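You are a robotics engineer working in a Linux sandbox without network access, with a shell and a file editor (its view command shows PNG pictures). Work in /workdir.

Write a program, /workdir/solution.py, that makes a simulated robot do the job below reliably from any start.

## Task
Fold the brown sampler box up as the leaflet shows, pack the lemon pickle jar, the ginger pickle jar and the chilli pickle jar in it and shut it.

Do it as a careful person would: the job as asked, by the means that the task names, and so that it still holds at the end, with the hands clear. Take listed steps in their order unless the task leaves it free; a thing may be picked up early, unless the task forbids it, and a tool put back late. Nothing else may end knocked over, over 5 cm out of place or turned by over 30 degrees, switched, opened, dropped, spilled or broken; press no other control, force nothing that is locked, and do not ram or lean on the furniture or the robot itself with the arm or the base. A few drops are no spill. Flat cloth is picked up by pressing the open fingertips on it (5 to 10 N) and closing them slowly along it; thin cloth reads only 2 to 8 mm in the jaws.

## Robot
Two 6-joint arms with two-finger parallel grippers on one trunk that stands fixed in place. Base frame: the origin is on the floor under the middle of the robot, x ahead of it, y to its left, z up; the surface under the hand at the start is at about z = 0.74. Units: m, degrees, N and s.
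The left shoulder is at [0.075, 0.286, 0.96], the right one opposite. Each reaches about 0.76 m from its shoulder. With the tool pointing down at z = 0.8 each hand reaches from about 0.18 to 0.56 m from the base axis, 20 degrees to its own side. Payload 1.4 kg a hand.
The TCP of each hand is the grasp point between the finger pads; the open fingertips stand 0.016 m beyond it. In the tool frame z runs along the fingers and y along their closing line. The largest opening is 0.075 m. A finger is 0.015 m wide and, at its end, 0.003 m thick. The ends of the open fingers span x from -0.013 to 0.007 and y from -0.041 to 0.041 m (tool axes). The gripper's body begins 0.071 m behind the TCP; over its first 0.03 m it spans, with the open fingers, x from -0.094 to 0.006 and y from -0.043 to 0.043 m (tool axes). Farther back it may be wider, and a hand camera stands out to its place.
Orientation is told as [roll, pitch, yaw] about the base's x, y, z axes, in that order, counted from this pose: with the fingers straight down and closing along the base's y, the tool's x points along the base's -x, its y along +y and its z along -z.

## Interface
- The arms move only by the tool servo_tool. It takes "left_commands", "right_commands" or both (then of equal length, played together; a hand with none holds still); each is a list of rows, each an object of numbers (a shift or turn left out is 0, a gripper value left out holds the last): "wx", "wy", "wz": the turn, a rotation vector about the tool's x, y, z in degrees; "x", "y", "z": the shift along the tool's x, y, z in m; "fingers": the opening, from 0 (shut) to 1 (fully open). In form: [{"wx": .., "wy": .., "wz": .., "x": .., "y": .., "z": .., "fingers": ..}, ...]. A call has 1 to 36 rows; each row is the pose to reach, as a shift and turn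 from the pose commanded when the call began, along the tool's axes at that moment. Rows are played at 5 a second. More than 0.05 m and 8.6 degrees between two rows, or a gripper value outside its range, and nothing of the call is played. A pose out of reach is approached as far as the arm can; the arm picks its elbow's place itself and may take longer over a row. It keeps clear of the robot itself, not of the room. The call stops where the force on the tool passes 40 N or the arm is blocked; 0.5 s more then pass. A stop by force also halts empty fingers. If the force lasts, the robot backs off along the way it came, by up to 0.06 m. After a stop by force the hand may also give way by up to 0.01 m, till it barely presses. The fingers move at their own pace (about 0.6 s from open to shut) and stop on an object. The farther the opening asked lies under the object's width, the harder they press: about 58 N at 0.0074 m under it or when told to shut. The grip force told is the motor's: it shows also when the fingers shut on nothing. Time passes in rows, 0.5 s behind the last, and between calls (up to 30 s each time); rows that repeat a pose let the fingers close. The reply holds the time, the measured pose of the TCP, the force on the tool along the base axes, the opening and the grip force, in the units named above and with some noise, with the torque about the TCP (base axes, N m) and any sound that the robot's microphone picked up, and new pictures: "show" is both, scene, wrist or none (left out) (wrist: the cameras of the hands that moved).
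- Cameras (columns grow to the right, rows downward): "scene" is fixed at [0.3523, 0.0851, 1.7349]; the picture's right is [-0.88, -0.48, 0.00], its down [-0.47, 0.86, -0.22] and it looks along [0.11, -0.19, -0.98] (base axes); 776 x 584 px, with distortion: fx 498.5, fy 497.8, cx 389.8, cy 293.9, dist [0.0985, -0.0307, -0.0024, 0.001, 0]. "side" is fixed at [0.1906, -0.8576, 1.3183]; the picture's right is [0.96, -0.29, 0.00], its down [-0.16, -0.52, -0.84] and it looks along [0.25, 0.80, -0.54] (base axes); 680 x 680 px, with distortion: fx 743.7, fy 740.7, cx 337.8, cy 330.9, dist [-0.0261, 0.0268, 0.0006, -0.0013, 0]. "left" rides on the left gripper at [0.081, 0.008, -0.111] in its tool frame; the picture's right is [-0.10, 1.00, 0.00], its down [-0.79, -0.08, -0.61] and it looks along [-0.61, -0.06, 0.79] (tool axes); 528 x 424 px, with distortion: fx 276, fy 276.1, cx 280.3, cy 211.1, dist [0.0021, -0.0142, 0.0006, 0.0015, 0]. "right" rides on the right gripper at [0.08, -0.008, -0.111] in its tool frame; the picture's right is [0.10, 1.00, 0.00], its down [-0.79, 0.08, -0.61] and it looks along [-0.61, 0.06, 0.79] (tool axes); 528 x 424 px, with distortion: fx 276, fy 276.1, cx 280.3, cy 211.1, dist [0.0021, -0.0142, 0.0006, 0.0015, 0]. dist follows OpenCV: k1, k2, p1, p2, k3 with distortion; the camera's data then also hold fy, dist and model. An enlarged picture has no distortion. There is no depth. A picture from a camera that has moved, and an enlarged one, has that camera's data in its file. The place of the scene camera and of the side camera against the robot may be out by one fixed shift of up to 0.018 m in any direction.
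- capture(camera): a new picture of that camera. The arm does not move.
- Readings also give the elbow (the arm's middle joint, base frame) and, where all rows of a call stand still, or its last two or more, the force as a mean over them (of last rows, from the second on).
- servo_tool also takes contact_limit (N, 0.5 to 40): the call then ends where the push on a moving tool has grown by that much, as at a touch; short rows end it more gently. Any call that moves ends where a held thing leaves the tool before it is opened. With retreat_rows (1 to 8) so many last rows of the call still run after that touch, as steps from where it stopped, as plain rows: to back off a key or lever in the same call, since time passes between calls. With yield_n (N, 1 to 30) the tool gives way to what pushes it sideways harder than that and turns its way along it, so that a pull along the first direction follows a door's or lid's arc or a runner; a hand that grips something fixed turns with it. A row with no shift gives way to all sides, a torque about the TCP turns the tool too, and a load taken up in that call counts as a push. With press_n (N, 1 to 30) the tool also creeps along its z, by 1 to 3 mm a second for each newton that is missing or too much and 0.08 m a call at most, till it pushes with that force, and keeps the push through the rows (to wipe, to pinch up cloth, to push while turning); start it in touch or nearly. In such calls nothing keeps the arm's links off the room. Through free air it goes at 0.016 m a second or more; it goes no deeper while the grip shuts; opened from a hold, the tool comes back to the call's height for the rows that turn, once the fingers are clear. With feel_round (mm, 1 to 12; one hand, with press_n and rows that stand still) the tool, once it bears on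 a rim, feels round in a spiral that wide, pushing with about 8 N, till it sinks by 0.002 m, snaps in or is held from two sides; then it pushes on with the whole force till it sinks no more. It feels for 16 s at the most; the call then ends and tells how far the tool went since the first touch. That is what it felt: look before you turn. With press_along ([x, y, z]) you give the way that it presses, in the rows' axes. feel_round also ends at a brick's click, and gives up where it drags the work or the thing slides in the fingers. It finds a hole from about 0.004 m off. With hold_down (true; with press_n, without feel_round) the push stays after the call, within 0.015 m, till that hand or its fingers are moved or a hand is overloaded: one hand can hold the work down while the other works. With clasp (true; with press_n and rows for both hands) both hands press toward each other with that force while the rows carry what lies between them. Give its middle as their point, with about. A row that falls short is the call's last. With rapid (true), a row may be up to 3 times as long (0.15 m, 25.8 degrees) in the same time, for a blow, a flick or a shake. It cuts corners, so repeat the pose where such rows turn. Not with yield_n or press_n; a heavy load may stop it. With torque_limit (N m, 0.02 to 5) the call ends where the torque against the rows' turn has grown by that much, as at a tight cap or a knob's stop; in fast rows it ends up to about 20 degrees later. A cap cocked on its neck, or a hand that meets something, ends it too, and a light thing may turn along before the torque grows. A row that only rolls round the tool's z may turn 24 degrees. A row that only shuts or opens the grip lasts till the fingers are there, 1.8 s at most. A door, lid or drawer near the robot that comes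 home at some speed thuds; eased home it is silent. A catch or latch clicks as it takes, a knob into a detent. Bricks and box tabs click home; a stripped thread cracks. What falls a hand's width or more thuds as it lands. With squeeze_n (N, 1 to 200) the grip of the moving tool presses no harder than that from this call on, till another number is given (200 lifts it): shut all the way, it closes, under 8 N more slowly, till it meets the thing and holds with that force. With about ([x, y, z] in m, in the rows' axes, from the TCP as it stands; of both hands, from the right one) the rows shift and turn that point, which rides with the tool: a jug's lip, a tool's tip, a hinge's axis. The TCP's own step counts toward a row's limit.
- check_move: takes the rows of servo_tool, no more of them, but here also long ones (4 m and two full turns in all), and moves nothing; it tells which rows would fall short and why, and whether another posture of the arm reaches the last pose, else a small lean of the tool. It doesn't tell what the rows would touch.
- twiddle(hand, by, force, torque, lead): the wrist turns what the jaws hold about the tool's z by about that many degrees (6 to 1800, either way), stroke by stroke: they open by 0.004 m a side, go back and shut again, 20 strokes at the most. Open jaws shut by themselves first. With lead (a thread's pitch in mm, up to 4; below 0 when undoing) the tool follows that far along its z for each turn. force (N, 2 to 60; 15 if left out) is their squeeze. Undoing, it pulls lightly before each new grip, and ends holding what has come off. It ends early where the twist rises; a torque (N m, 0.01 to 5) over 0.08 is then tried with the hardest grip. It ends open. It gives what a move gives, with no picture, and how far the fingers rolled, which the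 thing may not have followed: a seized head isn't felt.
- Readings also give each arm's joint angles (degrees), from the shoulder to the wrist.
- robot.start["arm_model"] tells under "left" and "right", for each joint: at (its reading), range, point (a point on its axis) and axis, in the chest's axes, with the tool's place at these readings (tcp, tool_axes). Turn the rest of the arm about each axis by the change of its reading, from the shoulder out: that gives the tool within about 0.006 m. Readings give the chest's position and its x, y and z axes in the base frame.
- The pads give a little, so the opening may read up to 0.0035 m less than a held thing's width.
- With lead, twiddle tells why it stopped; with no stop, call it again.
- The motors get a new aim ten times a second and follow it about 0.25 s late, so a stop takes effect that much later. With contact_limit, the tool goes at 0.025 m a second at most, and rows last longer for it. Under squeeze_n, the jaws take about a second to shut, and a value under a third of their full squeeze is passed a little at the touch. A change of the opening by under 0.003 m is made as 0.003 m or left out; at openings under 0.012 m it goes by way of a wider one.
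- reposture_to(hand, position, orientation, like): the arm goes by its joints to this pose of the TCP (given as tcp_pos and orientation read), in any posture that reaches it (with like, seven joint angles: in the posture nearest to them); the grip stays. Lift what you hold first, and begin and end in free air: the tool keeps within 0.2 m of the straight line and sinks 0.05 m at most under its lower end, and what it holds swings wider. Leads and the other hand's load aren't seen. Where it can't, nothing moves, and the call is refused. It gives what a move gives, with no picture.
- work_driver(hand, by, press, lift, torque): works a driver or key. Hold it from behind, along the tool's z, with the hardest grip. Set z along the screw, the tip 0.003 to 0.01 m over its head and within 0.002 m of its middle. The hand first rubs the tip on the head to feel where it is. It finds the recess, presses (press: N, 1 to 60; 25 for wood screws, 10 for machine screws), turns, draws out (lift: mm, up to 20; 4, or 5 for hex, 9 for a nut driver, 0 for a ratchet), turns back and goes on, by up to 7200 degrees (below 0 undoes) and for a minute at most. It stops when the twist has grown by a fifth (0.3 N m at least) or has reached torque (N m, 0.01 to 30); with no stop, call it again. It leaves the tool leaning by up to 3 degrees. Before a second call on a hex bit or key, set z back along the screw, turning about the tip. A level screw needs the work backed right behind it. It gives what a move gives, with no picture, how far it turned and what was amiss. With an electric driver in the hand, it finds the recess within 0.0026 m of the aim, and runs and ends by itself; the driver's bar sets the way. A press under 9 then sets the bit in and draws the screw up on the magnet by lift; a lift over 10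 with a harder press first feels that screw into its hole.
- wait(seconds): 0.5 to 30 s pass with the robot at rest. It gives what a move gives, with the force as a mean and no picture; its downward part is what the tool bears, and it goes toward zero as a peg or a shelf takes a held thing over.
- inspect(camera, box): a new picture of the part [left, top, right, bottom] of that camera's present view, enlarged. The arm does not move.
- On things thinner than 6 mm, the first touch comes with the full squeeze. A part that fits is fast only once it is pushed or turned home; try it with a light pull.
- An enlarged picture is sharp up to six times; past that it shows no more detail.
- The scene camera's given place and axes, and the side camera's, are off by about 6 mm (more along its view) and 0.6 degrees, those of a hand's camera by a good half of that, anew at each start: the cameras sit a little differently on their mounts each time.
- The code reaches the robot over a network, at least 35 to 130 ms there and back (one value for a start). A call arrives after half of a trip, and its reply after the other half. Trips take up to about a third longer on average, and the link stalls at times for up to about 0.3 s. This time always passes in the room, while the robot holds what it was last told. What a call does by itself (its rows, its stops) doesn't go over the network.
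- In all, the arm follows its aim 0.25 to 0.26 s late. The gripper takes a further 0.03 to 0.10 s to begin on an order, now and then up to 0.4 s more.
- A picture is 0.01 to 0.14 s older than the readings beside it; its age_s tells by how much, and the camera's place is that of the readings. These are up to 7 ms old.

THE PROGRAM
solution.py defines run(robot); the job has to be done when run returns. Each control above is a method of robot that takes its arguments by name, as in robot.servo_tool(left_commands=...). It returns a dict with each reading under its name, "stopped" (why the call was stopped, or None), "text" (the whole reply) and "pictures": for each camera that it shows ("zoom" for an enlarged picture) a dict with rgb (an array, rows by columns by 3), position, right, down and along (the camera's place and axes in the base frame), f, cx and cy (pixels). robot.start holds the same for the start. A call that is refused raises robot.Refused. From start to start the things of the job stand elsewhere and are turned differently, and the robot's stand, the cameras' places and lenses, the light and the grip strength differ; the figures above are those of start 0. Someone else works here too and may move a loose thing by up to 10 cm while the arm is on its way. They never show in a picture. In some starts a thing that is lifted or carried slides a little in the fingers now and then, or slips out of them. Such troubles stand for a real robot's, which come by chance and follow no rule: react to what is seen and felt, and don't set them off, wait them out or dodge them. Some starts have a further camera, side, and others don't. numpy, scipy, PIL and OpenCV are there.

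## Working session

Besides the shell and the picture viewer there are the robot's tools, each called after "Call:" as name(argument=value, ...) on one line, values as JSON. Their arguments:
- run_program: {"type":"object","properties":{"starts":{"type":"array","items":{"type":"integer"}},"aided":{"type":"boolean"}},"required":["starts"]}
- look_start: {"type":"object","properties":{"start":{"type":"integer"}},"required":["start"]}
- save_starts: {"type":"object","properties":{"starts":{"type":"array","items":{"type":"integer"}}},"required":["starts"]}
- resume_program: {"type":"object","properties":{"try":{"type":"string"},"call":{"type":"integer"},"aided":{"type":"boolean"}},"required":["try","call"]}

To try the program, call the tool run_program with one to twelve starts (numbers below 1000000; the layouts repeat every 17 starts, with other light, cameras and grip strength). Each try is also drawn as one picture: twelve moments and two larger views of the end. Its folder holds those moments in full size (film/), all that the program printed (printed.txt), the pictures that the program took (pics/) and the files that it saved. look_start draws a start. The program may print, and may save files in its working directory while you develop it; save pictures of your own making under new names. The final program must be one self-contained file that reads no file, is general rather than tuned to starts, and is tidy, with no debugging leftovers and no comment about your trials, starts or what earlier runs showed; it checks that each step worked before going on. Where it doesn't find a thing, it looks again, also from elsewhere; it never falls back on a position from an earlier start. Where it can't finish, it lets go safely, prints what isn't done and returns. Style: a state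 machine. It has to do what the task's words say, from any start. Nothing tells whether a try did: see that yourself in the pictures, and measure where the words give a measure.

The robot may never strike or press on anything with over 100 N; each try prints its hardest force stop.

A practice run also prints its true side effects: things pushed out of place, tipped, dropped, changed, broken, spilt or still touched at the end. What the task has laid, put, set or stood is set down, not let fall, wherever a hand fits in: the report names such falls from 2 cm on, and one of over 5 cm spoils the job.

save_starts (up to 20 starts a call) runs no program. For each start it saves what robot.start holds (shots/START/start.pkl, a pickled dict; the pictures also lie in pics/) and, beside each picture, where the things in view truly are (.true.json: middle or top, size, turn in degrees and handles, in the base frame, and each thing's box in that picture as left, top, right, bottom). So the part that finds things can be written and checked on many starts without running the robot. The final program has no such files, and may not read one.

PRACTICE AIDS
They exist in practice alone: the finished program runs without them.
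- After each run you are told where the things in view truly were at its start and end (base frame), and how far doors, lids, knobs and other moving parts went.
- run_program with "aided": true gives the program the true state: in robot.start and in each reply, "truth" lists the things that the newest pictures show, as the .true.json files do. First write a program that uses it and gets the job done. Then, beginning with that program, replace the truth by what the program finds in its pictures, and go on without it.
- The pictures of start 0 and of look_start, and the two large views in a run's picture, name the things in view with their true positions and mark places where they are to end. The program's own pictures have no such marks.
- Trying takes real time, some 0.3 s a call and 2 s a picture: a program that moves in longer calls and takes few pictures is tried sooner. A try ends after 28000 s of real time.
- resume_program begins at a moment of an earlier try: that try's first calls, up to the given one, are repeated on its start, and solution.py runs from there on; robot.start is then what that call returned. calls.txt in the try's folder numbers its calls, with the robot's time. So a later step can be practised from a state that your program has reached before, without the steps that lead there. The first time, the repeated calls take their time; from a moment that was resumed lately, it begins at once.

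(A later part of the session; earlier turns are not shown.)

```bash
cd /workdir && ls && wc -l src/*.py && cat mk.sh && cat src/m4_hands.py
```

```text
br.py
e.py
e1.py
e10.py
e11.py
e12.py
e13.py
e14.py
e15.py
e16.py
e17.py
e18.py
e19.py
e2.py
e20.py
e21.py
e22.py
e23.py
e24.py
e25.py
e26.py
e27.py
e28.py
e29.py
e3.py
e30.py
e31.py
e32.py
e33.py
e34.py
e35.py
e4.py
e5.py
e6.py
e7.py
e8.py
e9.py
ed.py
final_113.py
fit.py
geo.py
go.sh
good_close.py
good_jars.py
kin.py
lay.pkl
leaf.pkl
lib0.py
lib1.py
lp.py
mc.py
mk.sh
off.py
off2.py
old_m4_job.py
pics
prim.py
rect.py
rs.py
runs
sheet.py
shots
show.sh
solution.py
src
src_117
srch.py
start0
t.py
t1.py
t10.py
t11.py
t12.py
t13.py
t14.py
t15.py
t16.py
t2.py
t20.py
t21.py
t22.py
t23.py
t24.py
t25.py
t26.py
t27.py
t28.py
t29.py
t3.py
t30.py
t31.py
t32.py
t33.py
t34.py
t35.py
t36.py
t37.py
t38.py
t39.py
t4.py
t40.py
t41.py
t42.py
t43.py
t44.py
t45.py
t46.py
t47.py
t48.py
t49.py
t5.py
t50.py
t51.py
t52.py
t53.py
t54.py
t55.py
t56.py
t57.py
t58.py
t59.py
t6.py
t60.py
t61.py
t62.py
t63.py
t64.py
t65.py
t66.py
t67.py
t68.py
t69.py
t7.py
t70.py
t8.py
t9.py
tk.py
topview.py
v
x1.py
x10.py
x2.py
x3.py
x4.py
x5.py
x6.py
x7.py
x8.py
x9.py
   138 src/dev.py
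    29 src/dry.py
   186 src/m0_geo.py
   121 src/m1_box.py
   347 src/m2_see.py
   469 src/m3_rig.py
   486 src/m4_hands.py
   607 src/m5_job.py
    82 src/m6_run.py
  2465 total
#!/bin/bash
# mk.sh [dev settings] ; "final" builds without the harness
cd /workdir; python3 - "$1" <<'P'
import sys,glob
parts=[open(f).read().strip('\n') for f in sorted(glob.glob('src/m[0-9]*.py'))]
s='\n\n\n'.join(parts[:-1])+'\n\n'+parts[-1]+'\n'
if sys.argv[1]!='final': s+=open('src/dev.py').read()+sys.argv[1]+'\n'
open('solution.py','w').write(s); compile(s,'solution.py','exec')
P
# ---------------------------------------------------------------- moves and looks that all steps share

REST = {'left': Aim(np.array([0.27, 0.27, 0.95]), facing(0)), 'right': Aim(np.array([0.27, -0.42, 0.95]), facing(0))}

# Grips on a jar, each reaching farther than the last: the hand's pitch, and how far the fingertips pass the jar's middle.
GRIPS = ((22, 3), (30, 5), (38, 7), (45, 8), (50, 8), (55, 8), (59, 7), (59, 3))

# The hand's pitches between which a fallen jar is turned up, the fullest turn first.
RIGHTING = ((-30, 55), (-17, 55), (-30, 45), (-5, 55), (-17, 45), (-30, 30), (3, 57))

# How a jar is moved: by which hand, in which grip, and how far the hand is swung round at the jar and at its new place.
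Move = collections.namedtuple('Move', 'hand grip swing place last_swing')


def raised(aim, millimetres, opening=None):
    return Aim(aim.tip + UP * millimetres / 1000, aim.R, aim.opening if opening is None else opening)


def withdrawn(aim, millimetres, opening=None):
    return Aim(aim.tip - aim.R[:, 2] * millimetres / 1000, aim.R, aim.opening if opening is None else opening)


class Hands:
    """What the two hands can do with the box, and what they know of it."""

    def __init__(self, robot):
        self.tracker = Tracker()
        self.rig = Rig(robot, self.tracker)
        self.arms = self.rig.arms
        self.found, self.done, self.pinching, self.failures = set(), set(), set(), collections.Counter()
        self.depth, self.pinch_radius, self.tipped, self.picked = 0.70, 20, None, None
        self.stowed, self.fallen, self.upset, self.tried = {}, {}, set(), []

    def go(self, hand, aims, **options):
        self.rig.move({hand: aims}, **options)

    def planner(self, hand, opening, without=None, load=0):
        return Planner(self.rig, hand, [self.tracker.jar(jar) for jar in LIDS if jar in self.found - {without}], self.depth, opening, load)

    def travel(self, hand, goal):
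        """Goes to an aim by a way that keeps clear of everything."""
        arm = self.arms[hand]
        if arm.astray > 0.01:
            arm.command, arm.stopped = arm.reading, True
        q, margin, _ = arm.solve(goal)
        require(margin > -3, 'a pose is out of reach')
        opening = arm.width if goal.opening is None else goal.opening
        postures, cut = self.planner(hand, max(opening, arm.width)).route(q)
        require(cut < 0.15, f'the {hand} hand finds no free way')
        aims = [arm.true_pose(q, *arm.chain.forward(q)[:2])._replace(opening=goal.opening) for q in postures[:-1]]
        self.go(hand, aims + [goal], pace=0.5 if postures[:, 2].min() < Chain.ELBOW_EASY * RAD else 1, squeeze_n=200)
        self.rig.settle(hand)

    def resting(self, hand):
        return np.linalg.norm(self.arms[hand].pose.tip - REST[hand].tip) < 0.04

    def rest(self, hand):
        if not self.resting(hand):
            self.travel(hand, REST[hand])

    def rest_both(self):
        for hand in HANDS:
            self.rest(hand)

    def view(self, camera):
        return self.rig.view(camera, self.tracker.box.point((-60, 0, 30)))

    def search(self, headings):
        """Finds the box anew in the fixed camera's picture."""
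        view, tracker = self.rig.view('scene'), self.tracker
        before, found = tracker.state, []
        for place in spot_box(view.picture, tracker.eye(view), tracker.surface(), tracker.box.origin, headings):
            tracker.put(*place, 10)
            found.append(self.explain([view], 0))
            tracker.state = before
        state = max(found, key=lambda fit: fit[0])[2]
        require(state, 'the box is not to be seen')
        tracker.state = state

    def explain(self, views, slide, guesses=({},), spread=0):
        """The best fit to these views, if the box has slid by about this much: score, support and state."""
        tracker, before, best = self.tracker, self.tracker.state, (0, 0, None)
        for guess in guesses:
            tracker.loosen(slide)
            for crease, angle in guess.items():
                tracker.expect(crease, angle, spread)
            fits = [fit for view in views if (fit := tracker.observe(view))]
            score = sum(fit['score'] for fit in fits)
            if score > best[0] + 0.15:
                best = score, min(fit['quality'] for fit in fits), tracker.state
            tracker.state = before
        return best

    def locate(self, *cameras, guesses=({},), spread=9):
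        """Looks at the box with these cameras, and searches for it if they do not show it where it was.
        Of several guesses at the angles of its creases, the one that leads to the best fit is taken."""
        views = [self.view(camera) for camera in cameras]
        score, quality, state = self.explain(views, 0, guesses, spread)
        if quality < 0.66:
            slid = self.explain(views, 15, guesses, spread)
            if slid[0] > 1.3 * score + 0.5 and slid[1] > 0.6:
                state = slid[2]
        if state is None:
            if 'scene' not in cameras:
                return self.locate('scene', *cameras, guesses=guesses, spread=spread)
            self.search(self.tracker.heading + np.arange(-40, 41, 5))
            state = self.explain(views, 0, guesses, spread)[2]
        self.tracker.state = state or self.tracker.state
        for jar, place in self.stowed.items():
            self.tracker.put_jar(jar, self.tracker.box.point(place), 4)
        if 'scene' in cameras and self.slope() < 85:
            self.notice_moved_jars(views[cameras.index('scene')])

    def find_leaflet(self):
        """Sees where the leaflet stands. Until then the hands keep away from the whole far side of the table."""
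        views = [self.rig.view('scene')]
        for azimuth in (-50, -35):
            if not self.tracker.leaflet:
                self.travel('left', Aim(np.array([0.35, -0.02, 1.02]), facing(azimuth, 50), 75))
                views.append(self.rig.view('left'))
                self.tracker.leaflet = spot_leaflet([(view.picture, self.tracker.eye(view)) for view in views])
        self.rest('left')

    def slope(self):
        return self.tracker.angle('back') + self.tracker.angle('lid')

    def measure(self, crease, angles, *cameras):
        """The angle of a crease that has been worked and should now be near one of these angles."""
        self.locate(*cameras, guesses=[{crease: angle} for angle in angles])
        return self.tracker.angle(crease)

    def approach(self, hand, goal, *cameras):
        """Goes to goal() and looks, until that place holds still."""
        for _ in range(3):
            aim = goal()
            self.travel(hand, aim)
            self.locate(*cameras, hand)
            if np.linalg.norm(goal().tip - aim.tip) < 0.015:
                return
        raise Trouble('the box does not stay where it was seen')

    def pinch(self, hand, aim, thinnest, thickest, what):
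        self.go(hand, [aim._replace(opening=0)] * 4, squeeze_n=200)
        if self.arms[hand].grip < 30:
            self.go(hand, [Aim(opening=0)])
        require(thinnest < self.arms[hand].width < thickest, f'{what} is not in the jaws')

    def hold_down(self, hand, u, v, pitch):
        """Pins the blank to the table with the shut fingertips."""
        def aim():
            tip = self.tracker.box.point((u, v, 3))
            return Aim(tip, facing(self.arms[hand].radial(tip), pitch), 0)

        self.approach(hand, lambda: raised(aim(), 60))
        self.go(hand, [raised(aim(), z) for z in (25, 12, 6, 2)] + [aim()._replace(force=-UP * n) for n in (4, 8, 8)])
        level = raised(aim(), (self.arms[hand].pose.tip - aim().tip)[2] * 1000)
        self.go(hand, [level._replace(force=-UP * n) for n in (12, 18)])

    def lift_off(self, hand):
        self.go(hand, [raised(self.arms[hand].pose, z) for z in (10, 70)])

    def side(self, s, u=0):
        return self.tracker.box.crease((u, s * 81.5, HALF), (0, s, 0), (-1, 0, 0))

    def front(self, v=0):
        return self.tracker.box.crease((86.5, v, HALF), (1, 0, 0), ALONG)

    def on_far_wall(self, angle, opening, radius=20, force=None):
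        return self.side(-1, -42).astride(angle, opening, radius, 24, force)

    def press_far_wall(self, angle, newtons):
        """Keeps the pinched far wall at an angle and the tray pressed on the table."""
        self.go('right', [self.on_far_wall(angle, 0, self.pinch_radius, -UP * min(newtons, 7))] * 2, pace=0.3)
        if newtons > 7:
            self.pinch_radius = np.linalg.norm(self.side(-1).local(self.arms['right'].pose.tip)[::2])
            self.go('right', [self.on_far_wall(angle, 0, self.pinch_radius, -UP * newtons)])
        self.tracker.expect('far wall', angle, 2)

    def on_roll(self, v, z, opening, pitch, lean=90):
        return self.front(v).jaws((-3.5, 0, z - HALF), lean, opening, pitch)

    def take_far_wall(self):
        if 'right' not in self.pinching:
            self.approach('right', lambda: self.on_far_wall(self.tracker.angle('far wall'), 40, 90))
            aim = self.on_far_wall(self.tracker.angle('far wall'), 40)
            self.go('right', [aim])
            self.pinch('right', aim, 1, 4.5, 'the far wall')
            self.pinching.add('right')
            self.pinch_radius = np.linalg.norm(self.side(-1).local(self.arms['right'].pose.tip)[::2])

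    def take_front_wall(self):
        if 'left' not in self.pinching:
            self.approach('left', lambda: self.on_roll(10, 85, 40, 35))
            self.go('left', [self.on_roll(10, 12, 40, 35)])
            self.pinch('left', self.on_roll(10, 12, 0, 35), 7.5, 12, 'the front wall')
            self.pinching.add('left')

    def let_go(self, hand):
        """Opens the jaws off the wall that they pinch and draws them back."""
        if hand in self.pinching:
            pose = self.arms[hand].pose._replace(opening=28)
            self.go(hand, [pose] * 3 + [withdrawn(pose, 25), raised(withdrawn(pose, 25), 50)], squeeze_n=200)
            self.pinching.discard(hand)
            self.tracker.loosen(2)

    def grip_on_box(self, hand):
        """A function that gives the hand's aim for a frame of the box that it holds."""
        box, grip = self.tracker.box, self.arms[hand].pose
        return lambda to: Aim(to.point(box.local(grip.tip)), to.axes @ box.axes.T @ grip.R)

    def box_place(self):
        return *self.tracker.box.origin[:2], self.tracker.heading

    def way_to(self, place):
        return np.linspace(self.box_place(), place, 7)

    def swept(self, *places):
        """The points of the table that the box passes over on its way to these places, with room to fold and to hold it."""
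        u, v, _ = self.tracker.outline.cloud.T
        needed = self.tracker.outline.cloud[(u < 135) & (np.abs(v) < 105) | ('front wall' not in self.done)]
        return cKDTree(np.vstack([lying(*at).point(needed)[:, :2] for place in places for at in self.way_to(place)]))

    def carry(self, hand, place):
        """Slides the box, which the hand has pinched, to another place and presses it flat there."""
        for tolerance in (5, 9):
            if self.misplaced(place, tolerance):
                require(not self.jars_near(self.swept(place), 0.02), 'a jar stands in the way')
                aim_for = self.grip_on_box(hand)
                aims = [raised(aim_for(lying(*at)), 2) for at in self.way_to(place)]
                self.go(hand, aims + [raised(aims[-1], -2)._replace(force=-UP * n) for n in (0, 5, 8, 8, 3)], pace=0.5)
                self.tracker.put(*place, 4)
                self.locate('scene', hand)

    def misplaced(self, place, tolerance):
        return np.abs(np.subtract(self.box_place(), place) / (0.001, 0.001, 0.4)).max() > tolerance

    # ---- jars

    def packed(self, jar):
        return np.abs(self.tracker.box.local(self.tracker.jar(jar))[:2]).max() < 68

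    def jars_near(self, points, distance):
        return [jar for jar in LIDS if not self.packed(jar) and points.query(self.tracker.jar(jar)[:2])[0] < distance]

    def notice_moved_jars(self, view):
        for jar in self.found - self.done - self.upset:
            seen = spot_lid(view.picture, self.tracker.eye(view), jar)
            if seen and seen[1] < CLEAR_LID and np.linalg.norm((seen[0] - self.tracker.jar(jar))[:2]) > 0.025:
                self.tracker.put_jar(jar, seen[0], 10)

    def sight_fallen(self, view, jar):
        if lies := spot_fallen(view.picture, self.tracker.eye(view), jar):
            self.tracker.put_jar(jar, lies[0], 5)
            self.fallen[jar] = lies[1]

    def see_jars(self, camera, early=False):
        """Tells the jars that a camera shows. Those that may have been upset are also looked for on their sides."""
        view = self.rig.view(camera)
        (self.tracker.calibrate if early else self.tracker.observe)(view)
        for jar in self.upset - set(self.fallen):
            self.sight_fallen(view, jar)
        seen = {jar for jar in LIDS if jar in self.fallen or self.tracker.sight(view, jar)}
        self.found |= seen
        return seen

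    def look_out(self, hand, place):
        """Brings the hand's camera to where it has this place in view, and tells the jars that it sees."""
        def viewpoint(height):
            back = max(distance - 0.57, 0.01, (height + 0.03) * math.tan((pitch + 12) * RAD) - 0.11)
            return Aim(place + rot(UP, azimuth) @ (-back, 0, height), facing(azimuth, pitch), 75)

        azimuth, distance, planner = self.arms[hand].radial(place), self.arms[hand].distance(place), self.planner(hand, 75)
        pitch = np.clip((distance - 0.38) * 160, 10, 30)
        self.travel(hand, max(map(viewpoint, (0.11, 0.15, 0.19, 0.23)), key=lambda aim: min(planner.rate([aim], ignore=('arm', 'elbow')), 18)))
        return self.see_jars(hand)

    def find_jars(self, wanted):
        missing = set(wanted) - self.see_jars('scene')
        for hand, x, y in (('left', 0.55, 0.1), ('right', 0.58, -0.08), ('left', 0.42, -0.05), ('right', 0.4, -0.3)):
            if missing:
                missing -= self.look_out(hand, np.array([x, y, TABLE]))
                self.rest(hand)
        self.upset |= missing
        require(not missing, 'not to be seen: the jar of ' + ' and '.join(sorted(missing)))
        self.depth = max([self.depth] + [self.tracker.jar(jar)[:2].sum() + 0.035 for jar in wanted])

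    def jar_aim(self, hand, place, grip, swing, opening=68):
        """The fingertips astride a jar; the flatter the hand, the higher, so that its camera clears the table."""
        (c, s), azimuth = cs(grip[0]), self.arms[hand].radial(place) + swing
        height = np.clip(23 + 90 * s - 138 * c, 11, 34)
        return Aim(place + rot(UP, azimuth) @ (grip[1], 0, height) / 1000, facing(azimuth, grip[0]), opening)

    def grasps(self, jar):
        """Ways to take a jar, the best first: merit, hand, grip and swing."""
        place, options = self.tracker.jar(jar), []
        for hand in HANDS:
            planner = self.planner(hand, 68, jar)
            for (rank, grip), swing in itertools.product(enumerate(GRIPS), (0, 25, -25)):
                aim = self.jar_aim(hand, place, grip, swing)
                room = planner.rate([self.above(aim), aim], ignore=('table', 'arm'))
                if room > -5:
                    options.append((min(room, 12) - 2.2 * rank - 0.1 * abs(swing) + 3 * (hand == 'left'), hand, grip, swing))
        return sorted(options, reverse=True)

    @staticmethod
    def above(aim):
        return raised(withdrawn(aim, 30), 55 - 30 * -aim.R[2, 2])

    def plan_move(self, jar, targets, least=0):
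        """The best way to bring a jar to one of the targets (places, with the hand's azimuth there or None)."""
        for _, hand, grip, swing in self.grasps(jar):
            planner = self.planner(hand, 56, jar)
            for place, azimuth in targets:
                if self.arms[hand].distance(place) < 0.51 + grip[0] / 250:
                    for to in (0, 25, -25) if azimuth is None else (azimuth - self.arms[hand].radial(place),):
                        aim = self.jar_aim(hand, place, grip, to)
                        if planner.rate([aim, raised(aim, 66)], ignore=('table', 'arm')) > least:
                            return Move(hand, grip, swing, place, to)
        return None

    def look_at_jar(self, hand, jar):
        """Looks at a jar with the hand that is to move it; tells whether it stands where it was seen before."""
        place = self.tracker.jar(jar)
        self.rest(HANDS[1 - HANDS.index(hand)])
        if jar not in self.look_out(hand, place):
            self.rest(hand)
            self.find_jars([jar])
            return False
        return np.linalg.norm(self.tracker.jar(jar) - place) < 0.02 and jar not in self.fallen

    def pick(self, jar, move):
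        """Grips a jar as planned; tells whether it did, which it does not if the jar turns out to stand elsewhere."""
        hand = move.hand
        if not self.look_at_jar(hand, jar):
            return False
        place = self.tracker.jar(jar)
        above = self.above(self.jar_aim(hand, place, move.grip, move.swing, 75))
        self.travel(hand, above)
        self.tracker.put_jar(jar, place, 10)
        if jar not in self.see_jars(hand) and self.look_at_jar(hand, jar):
            self.travel(hand, above)
        if np.linalg.norm(self.tracker.jar(jar) - place) > 0.02 or jar in self.fallen:
            return False
        self.grip_jar(hand, jar, self.jar_aim(hand, self.tracker.jar(jar), move.grip, move.swing))
        return True

    def grip_jar(self, hand, jar, aim):
        self.upset.add(jar)
        self.picked = aim.tip, aim.R
        self.go(hand, [self.above(aim), withdrawn(aim, 15), aim], pace=0.5)
        self.pinch(hand, aim, 38, 47, f'the {jar} jar')

    def release_jar(self, hand, jar, aim, place, lid_azimuth=None):
        """Lowers a jar until it stands, or lies with its lid facing this way, lets it go and looks at it."""
        self.go(hand, [raised(aim, z) for z in (12, 5, 1, -1, -1)], pace=0.6, holding=True)
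        require(self.arms[hand].width > 38, f'the {jar} jar slipped out of the jaws')
        self.tracker.put_jar(jar, place, 4)
        if lid_azimuth is not None:
            self.fallen[jar] = lid_azimuth
        aim = aim._replace(opening=54)
        self.go(hand, [aim] * 3 + [raised(aim, 25), raised(withdrawn(aim, 15), 70)])
        self.see_jars(hand)
        self.upset -= {jar} - set(self.fallen)

    def set_down(self, jar, move, pocket=None):
        """Carries a gripped jar upright, no higher than it must, and stands it at the planned place or in a pocket of the box."""
        def between(k, height):
            swing = move.swing + (move.last_swing - move.swing) * k
            return raised(self.jar_aim(hand, begin + (move.place - begin) * k, move.grip, swing, 0), height)

        hand, begin, shares = move.hand, self.tracker.jar(jar), np.linspace(0, 1, 15)
        planner, aims, height = self.planner(hand, 46, jar, 0.024), [], 15
        for k, then in zip(shares, shares[1:]):
            height = next((h for h in (15, 54) if h >= height and planner.rate([between(then, h)], ignore=('table', 'wall', 'elbow')) > 11), 68)
            aims += [between(k, height)]
        self.go(hand, aims + [between(1, height)], pace=0.5, holding=True)
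        if pocket:
            self.tracker.loosen(1)
            self.locate('scene', hand)
            move = move._replace(place=self.tracker.box.point(pocket))
            self.go(hand, [between(1, height)] * 2, pace=0.6, holding=True)
        self.release_jar(hand, jar, between(1, 0), move.place)

    def plan_righting(self, jar, lid_azimuth):
        """Plans to turn a fallen jar so nearly upright that it stands, or else to lay it where that can be done.
        Gives the hand, its aims from the grip to the release, the jar's place there, and its lid's azimuth if it still lies."""
        def holding(hand, x, y, swing, pitch, height=22):
            R = facing(self.arms[hand].radial(np.array([x, y, 0])) + swing, pitch)
            return Aim(np.array([x, y, TABLE + height / 1000]) + R[:, 2] * 0.008, R, 0)

        @functools.cache
        def fits(hand, *at):
            return planners[hand].rate([holding(hand, *at), self.above(holding(hand, *at))], ignore=('arm', 'elbow')) > -1

        def ways(hand, x, y, azimuth, pitch, last_pitch):
            swing = round((azimuth - self.arms[hand].radial(np.array([x, y, 0])) + 180) % 360 - 180)
            if fits(hand, x, y, swing, pitch):
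                ends = ((*spot[:2], to, last_pitch) for spot in spots[hand] for to in (0, 30, -30, 60, -60, 90, -90, 115, -115))
                yield from (((x, y, swing, pitch), end) for end in itertools.islice((end for end in ends if fits(hand, *end)), 12))

        def turns(x, y, azimuth):
            for pitches, hand, flip in itertools.product(RIGHTING, HANDS, (0, 1)):
                c, s = cs(90 - pitches[1] + pitches[0])
                for first, last in ways(hand, x, y, azimuth + 180 * flip, pitches[flip], pitches[1 - flip]):
                    yield hand, (*first, 22), (*last, 20 * c + 22 * s), None

        def shifts(x, y, azimuth):
            for pitch, hand, offset in itertools.product((25, 35, 45, 55), HANDS, (0, 180, 90, -90)):
                for first, last in ways(hand, x, y, azimuth + offset, pitch, pitch):
                    after = self.arms[hand].radial(np.r_[last[:2], 0]) + last[2] - offset
                    if any(turns(*last[:2], after)):
                        yield hand, (*first, 22), (*last, 22), after

        planners, lies = {hand: self.planner(hand, 62, jar) for hand in HANDS}, (*self.tracker.jar(jar)[:2], lid_azimuth)
        free = self.free_spots(jar, self.swept(self.box_place()), 0.3)
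        spots = {hand: sorted(free, key=self.arms[hand].distance)[:24:3] for hand in HANDS}
        for hand, first, last, after in itertools.chain(itertools.islice(turns(*lies), 40), itertools.islice(shifts(*lies), 40)):
            course = [holding(hand, *at) for at in np.linspace(first, last, 12)]
            for height in (25, 75):
                aims = [raised(aim, height) for aim in course]
                if self.planner(hand, 46, jar, 0.03).rate(aims, ignore=('arm', 'elbow')) > 2:
                    return hand, [course[0], *aims, course[-1]], last[:2], after
        raise Trouble(f'there is no way to stand the {jar} jar up')

    def stand_jar(self, jar):
        """Takes a fallen jar, turns it upright in the air and stands it on the table."""
        self.rest_both()
        self.sight_fallen(self.rig.view('scene', self.tracker.jar(jar), 0.12), jar)
        hand, (grip, *aims, last), place, after = self.plan_righting(jar, self.fallen.pop(jar))
        self.travel(hand, self.above(grip)._replace(opening=68))
        self.grip_jar(hand, jar, grip._replace(opening=68))
        self.go(hand, aims, pace=0.5, holding=True)
        self.release_jar(hand, jar, last, place, after)

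    def nudging(self, hand, jar, beyond, pushed):
        """The shut fingers on their side, at arm's length, with their straight edge against a jar that they have pushed this far."""
        shoulder, place, side = self.arms[hand].chain.points[0], self.tracker.jar(jar), 1 if hand == 'right' else -1
        distance = self.arms[hand].distance(place)
        axes = rot(UP, self.arms[hand].radial(place) + side * (pushed - 28) / 1000 / distance / RAD)
        tip = np.r_[shoulder[:2], TABLE + 0.021] + axes[:, 0] * (distance + beyond / 1000)
        return Aim(tip, frame(axes @ way(-19), axes[:, 1] * side), 0)

    def nudge_jar(self, jar):
        """Pushes a jar that is too far off for a grip sideways, towards the other arm."""
        ways = []
        for hand in HANDS:
            self.look_at_jar(hand, jar)
        for hand, beyond, far in itertools.product(HANDS, range(16, -5, -2), (60, 40, 25)):
            aims = [self.nudging(hand, jar, beyond, pushed) for pushed in (-18, 20, far)]
            room = self.planner(hand, 0, jar).rate(aims + [raised(aims[0], 45)], ignore=('table', 'arm', 'elbow'))
            if room > 0:
                ways.append((min(room, 15) / 2 + beyond + far / 10, hand, beyond, far))
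        require(ways, f'the {jar} jar is out of reach')
        _, hand, beyond, far = max(ways)
        aims = [self.nudging(hand, jar, beyond, pushed) for pushed in [-18] * 2 + steps(-18, far, 4) + [far - 16] * 2]
        self.rest(HANDS[1 - HANDS.index(hand)])
        self.travel(hand, raised(aims[0], 45))
        self.upset.add(jar)
        self.go(hand, [raised(aims[0], 15)] + aims + [raised(aims[-1], 45)], pace=0.5)
        self.tracker.put_jar(jar, aims[-3].tip + aims[-3].R[:, 0] * 0.028, 15)

    def elbow_room(self, jar, place):
        return min(np.linalg.norm(place - self.tracker.jar(other)) for other in LIDS if other != jar)

    def free_spots(self, jar, keep_clear, least_depth):
        """Places on the table within easy reach that keep clear of these points and of the other jars."""
        spots = [np.array([(a + b) / 2, (a - b) / 2, TABLE]) for a in np.arange(self.depth, least_depth, -0.02) for b in np.arange(0.33, 0.68, 0.02)]
        return [spot for spot in spots if keep_clear.query(spot[:2])[0] > 0.038 and self.elbow_room(jar, spot) > 0.052
                and min(arm.distance(spot) for arm in self.arms.values()) < 0.645]

    def shift_jar(self, jar, keep_clear):
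        """Stands a jar at the nearest free spot that has not been tried before."""
        def drawback(spot):
            tried = any(np.linalg.norm(spot - other) < 0.035 for other in self.tried)
            return np.linalg.norm(spot - self.tracker.jar(jar)) + 8 * max(0.075 - self.elbow_room(jar, spot), 0) + 0.15 * tried

        if jar in self.fallen:
            return self.stand_jar(jar)
        if not self.grasps(jar):
            return self.nudge_jar(jar)
        targets = [(spot, None) for spot in sorted(self.free_spots(jar, keep_clear, 0.5), key=drawback)[:30]]
        move = self.plan_move(jar, targets, 8) or self.plan_move(jar, targets)
        require(move, f'there is no way to move the {jar} jar')
        if self.pick(jar, move):
            self.tried.append(move.place)
            self.set_down(jar, move)
```

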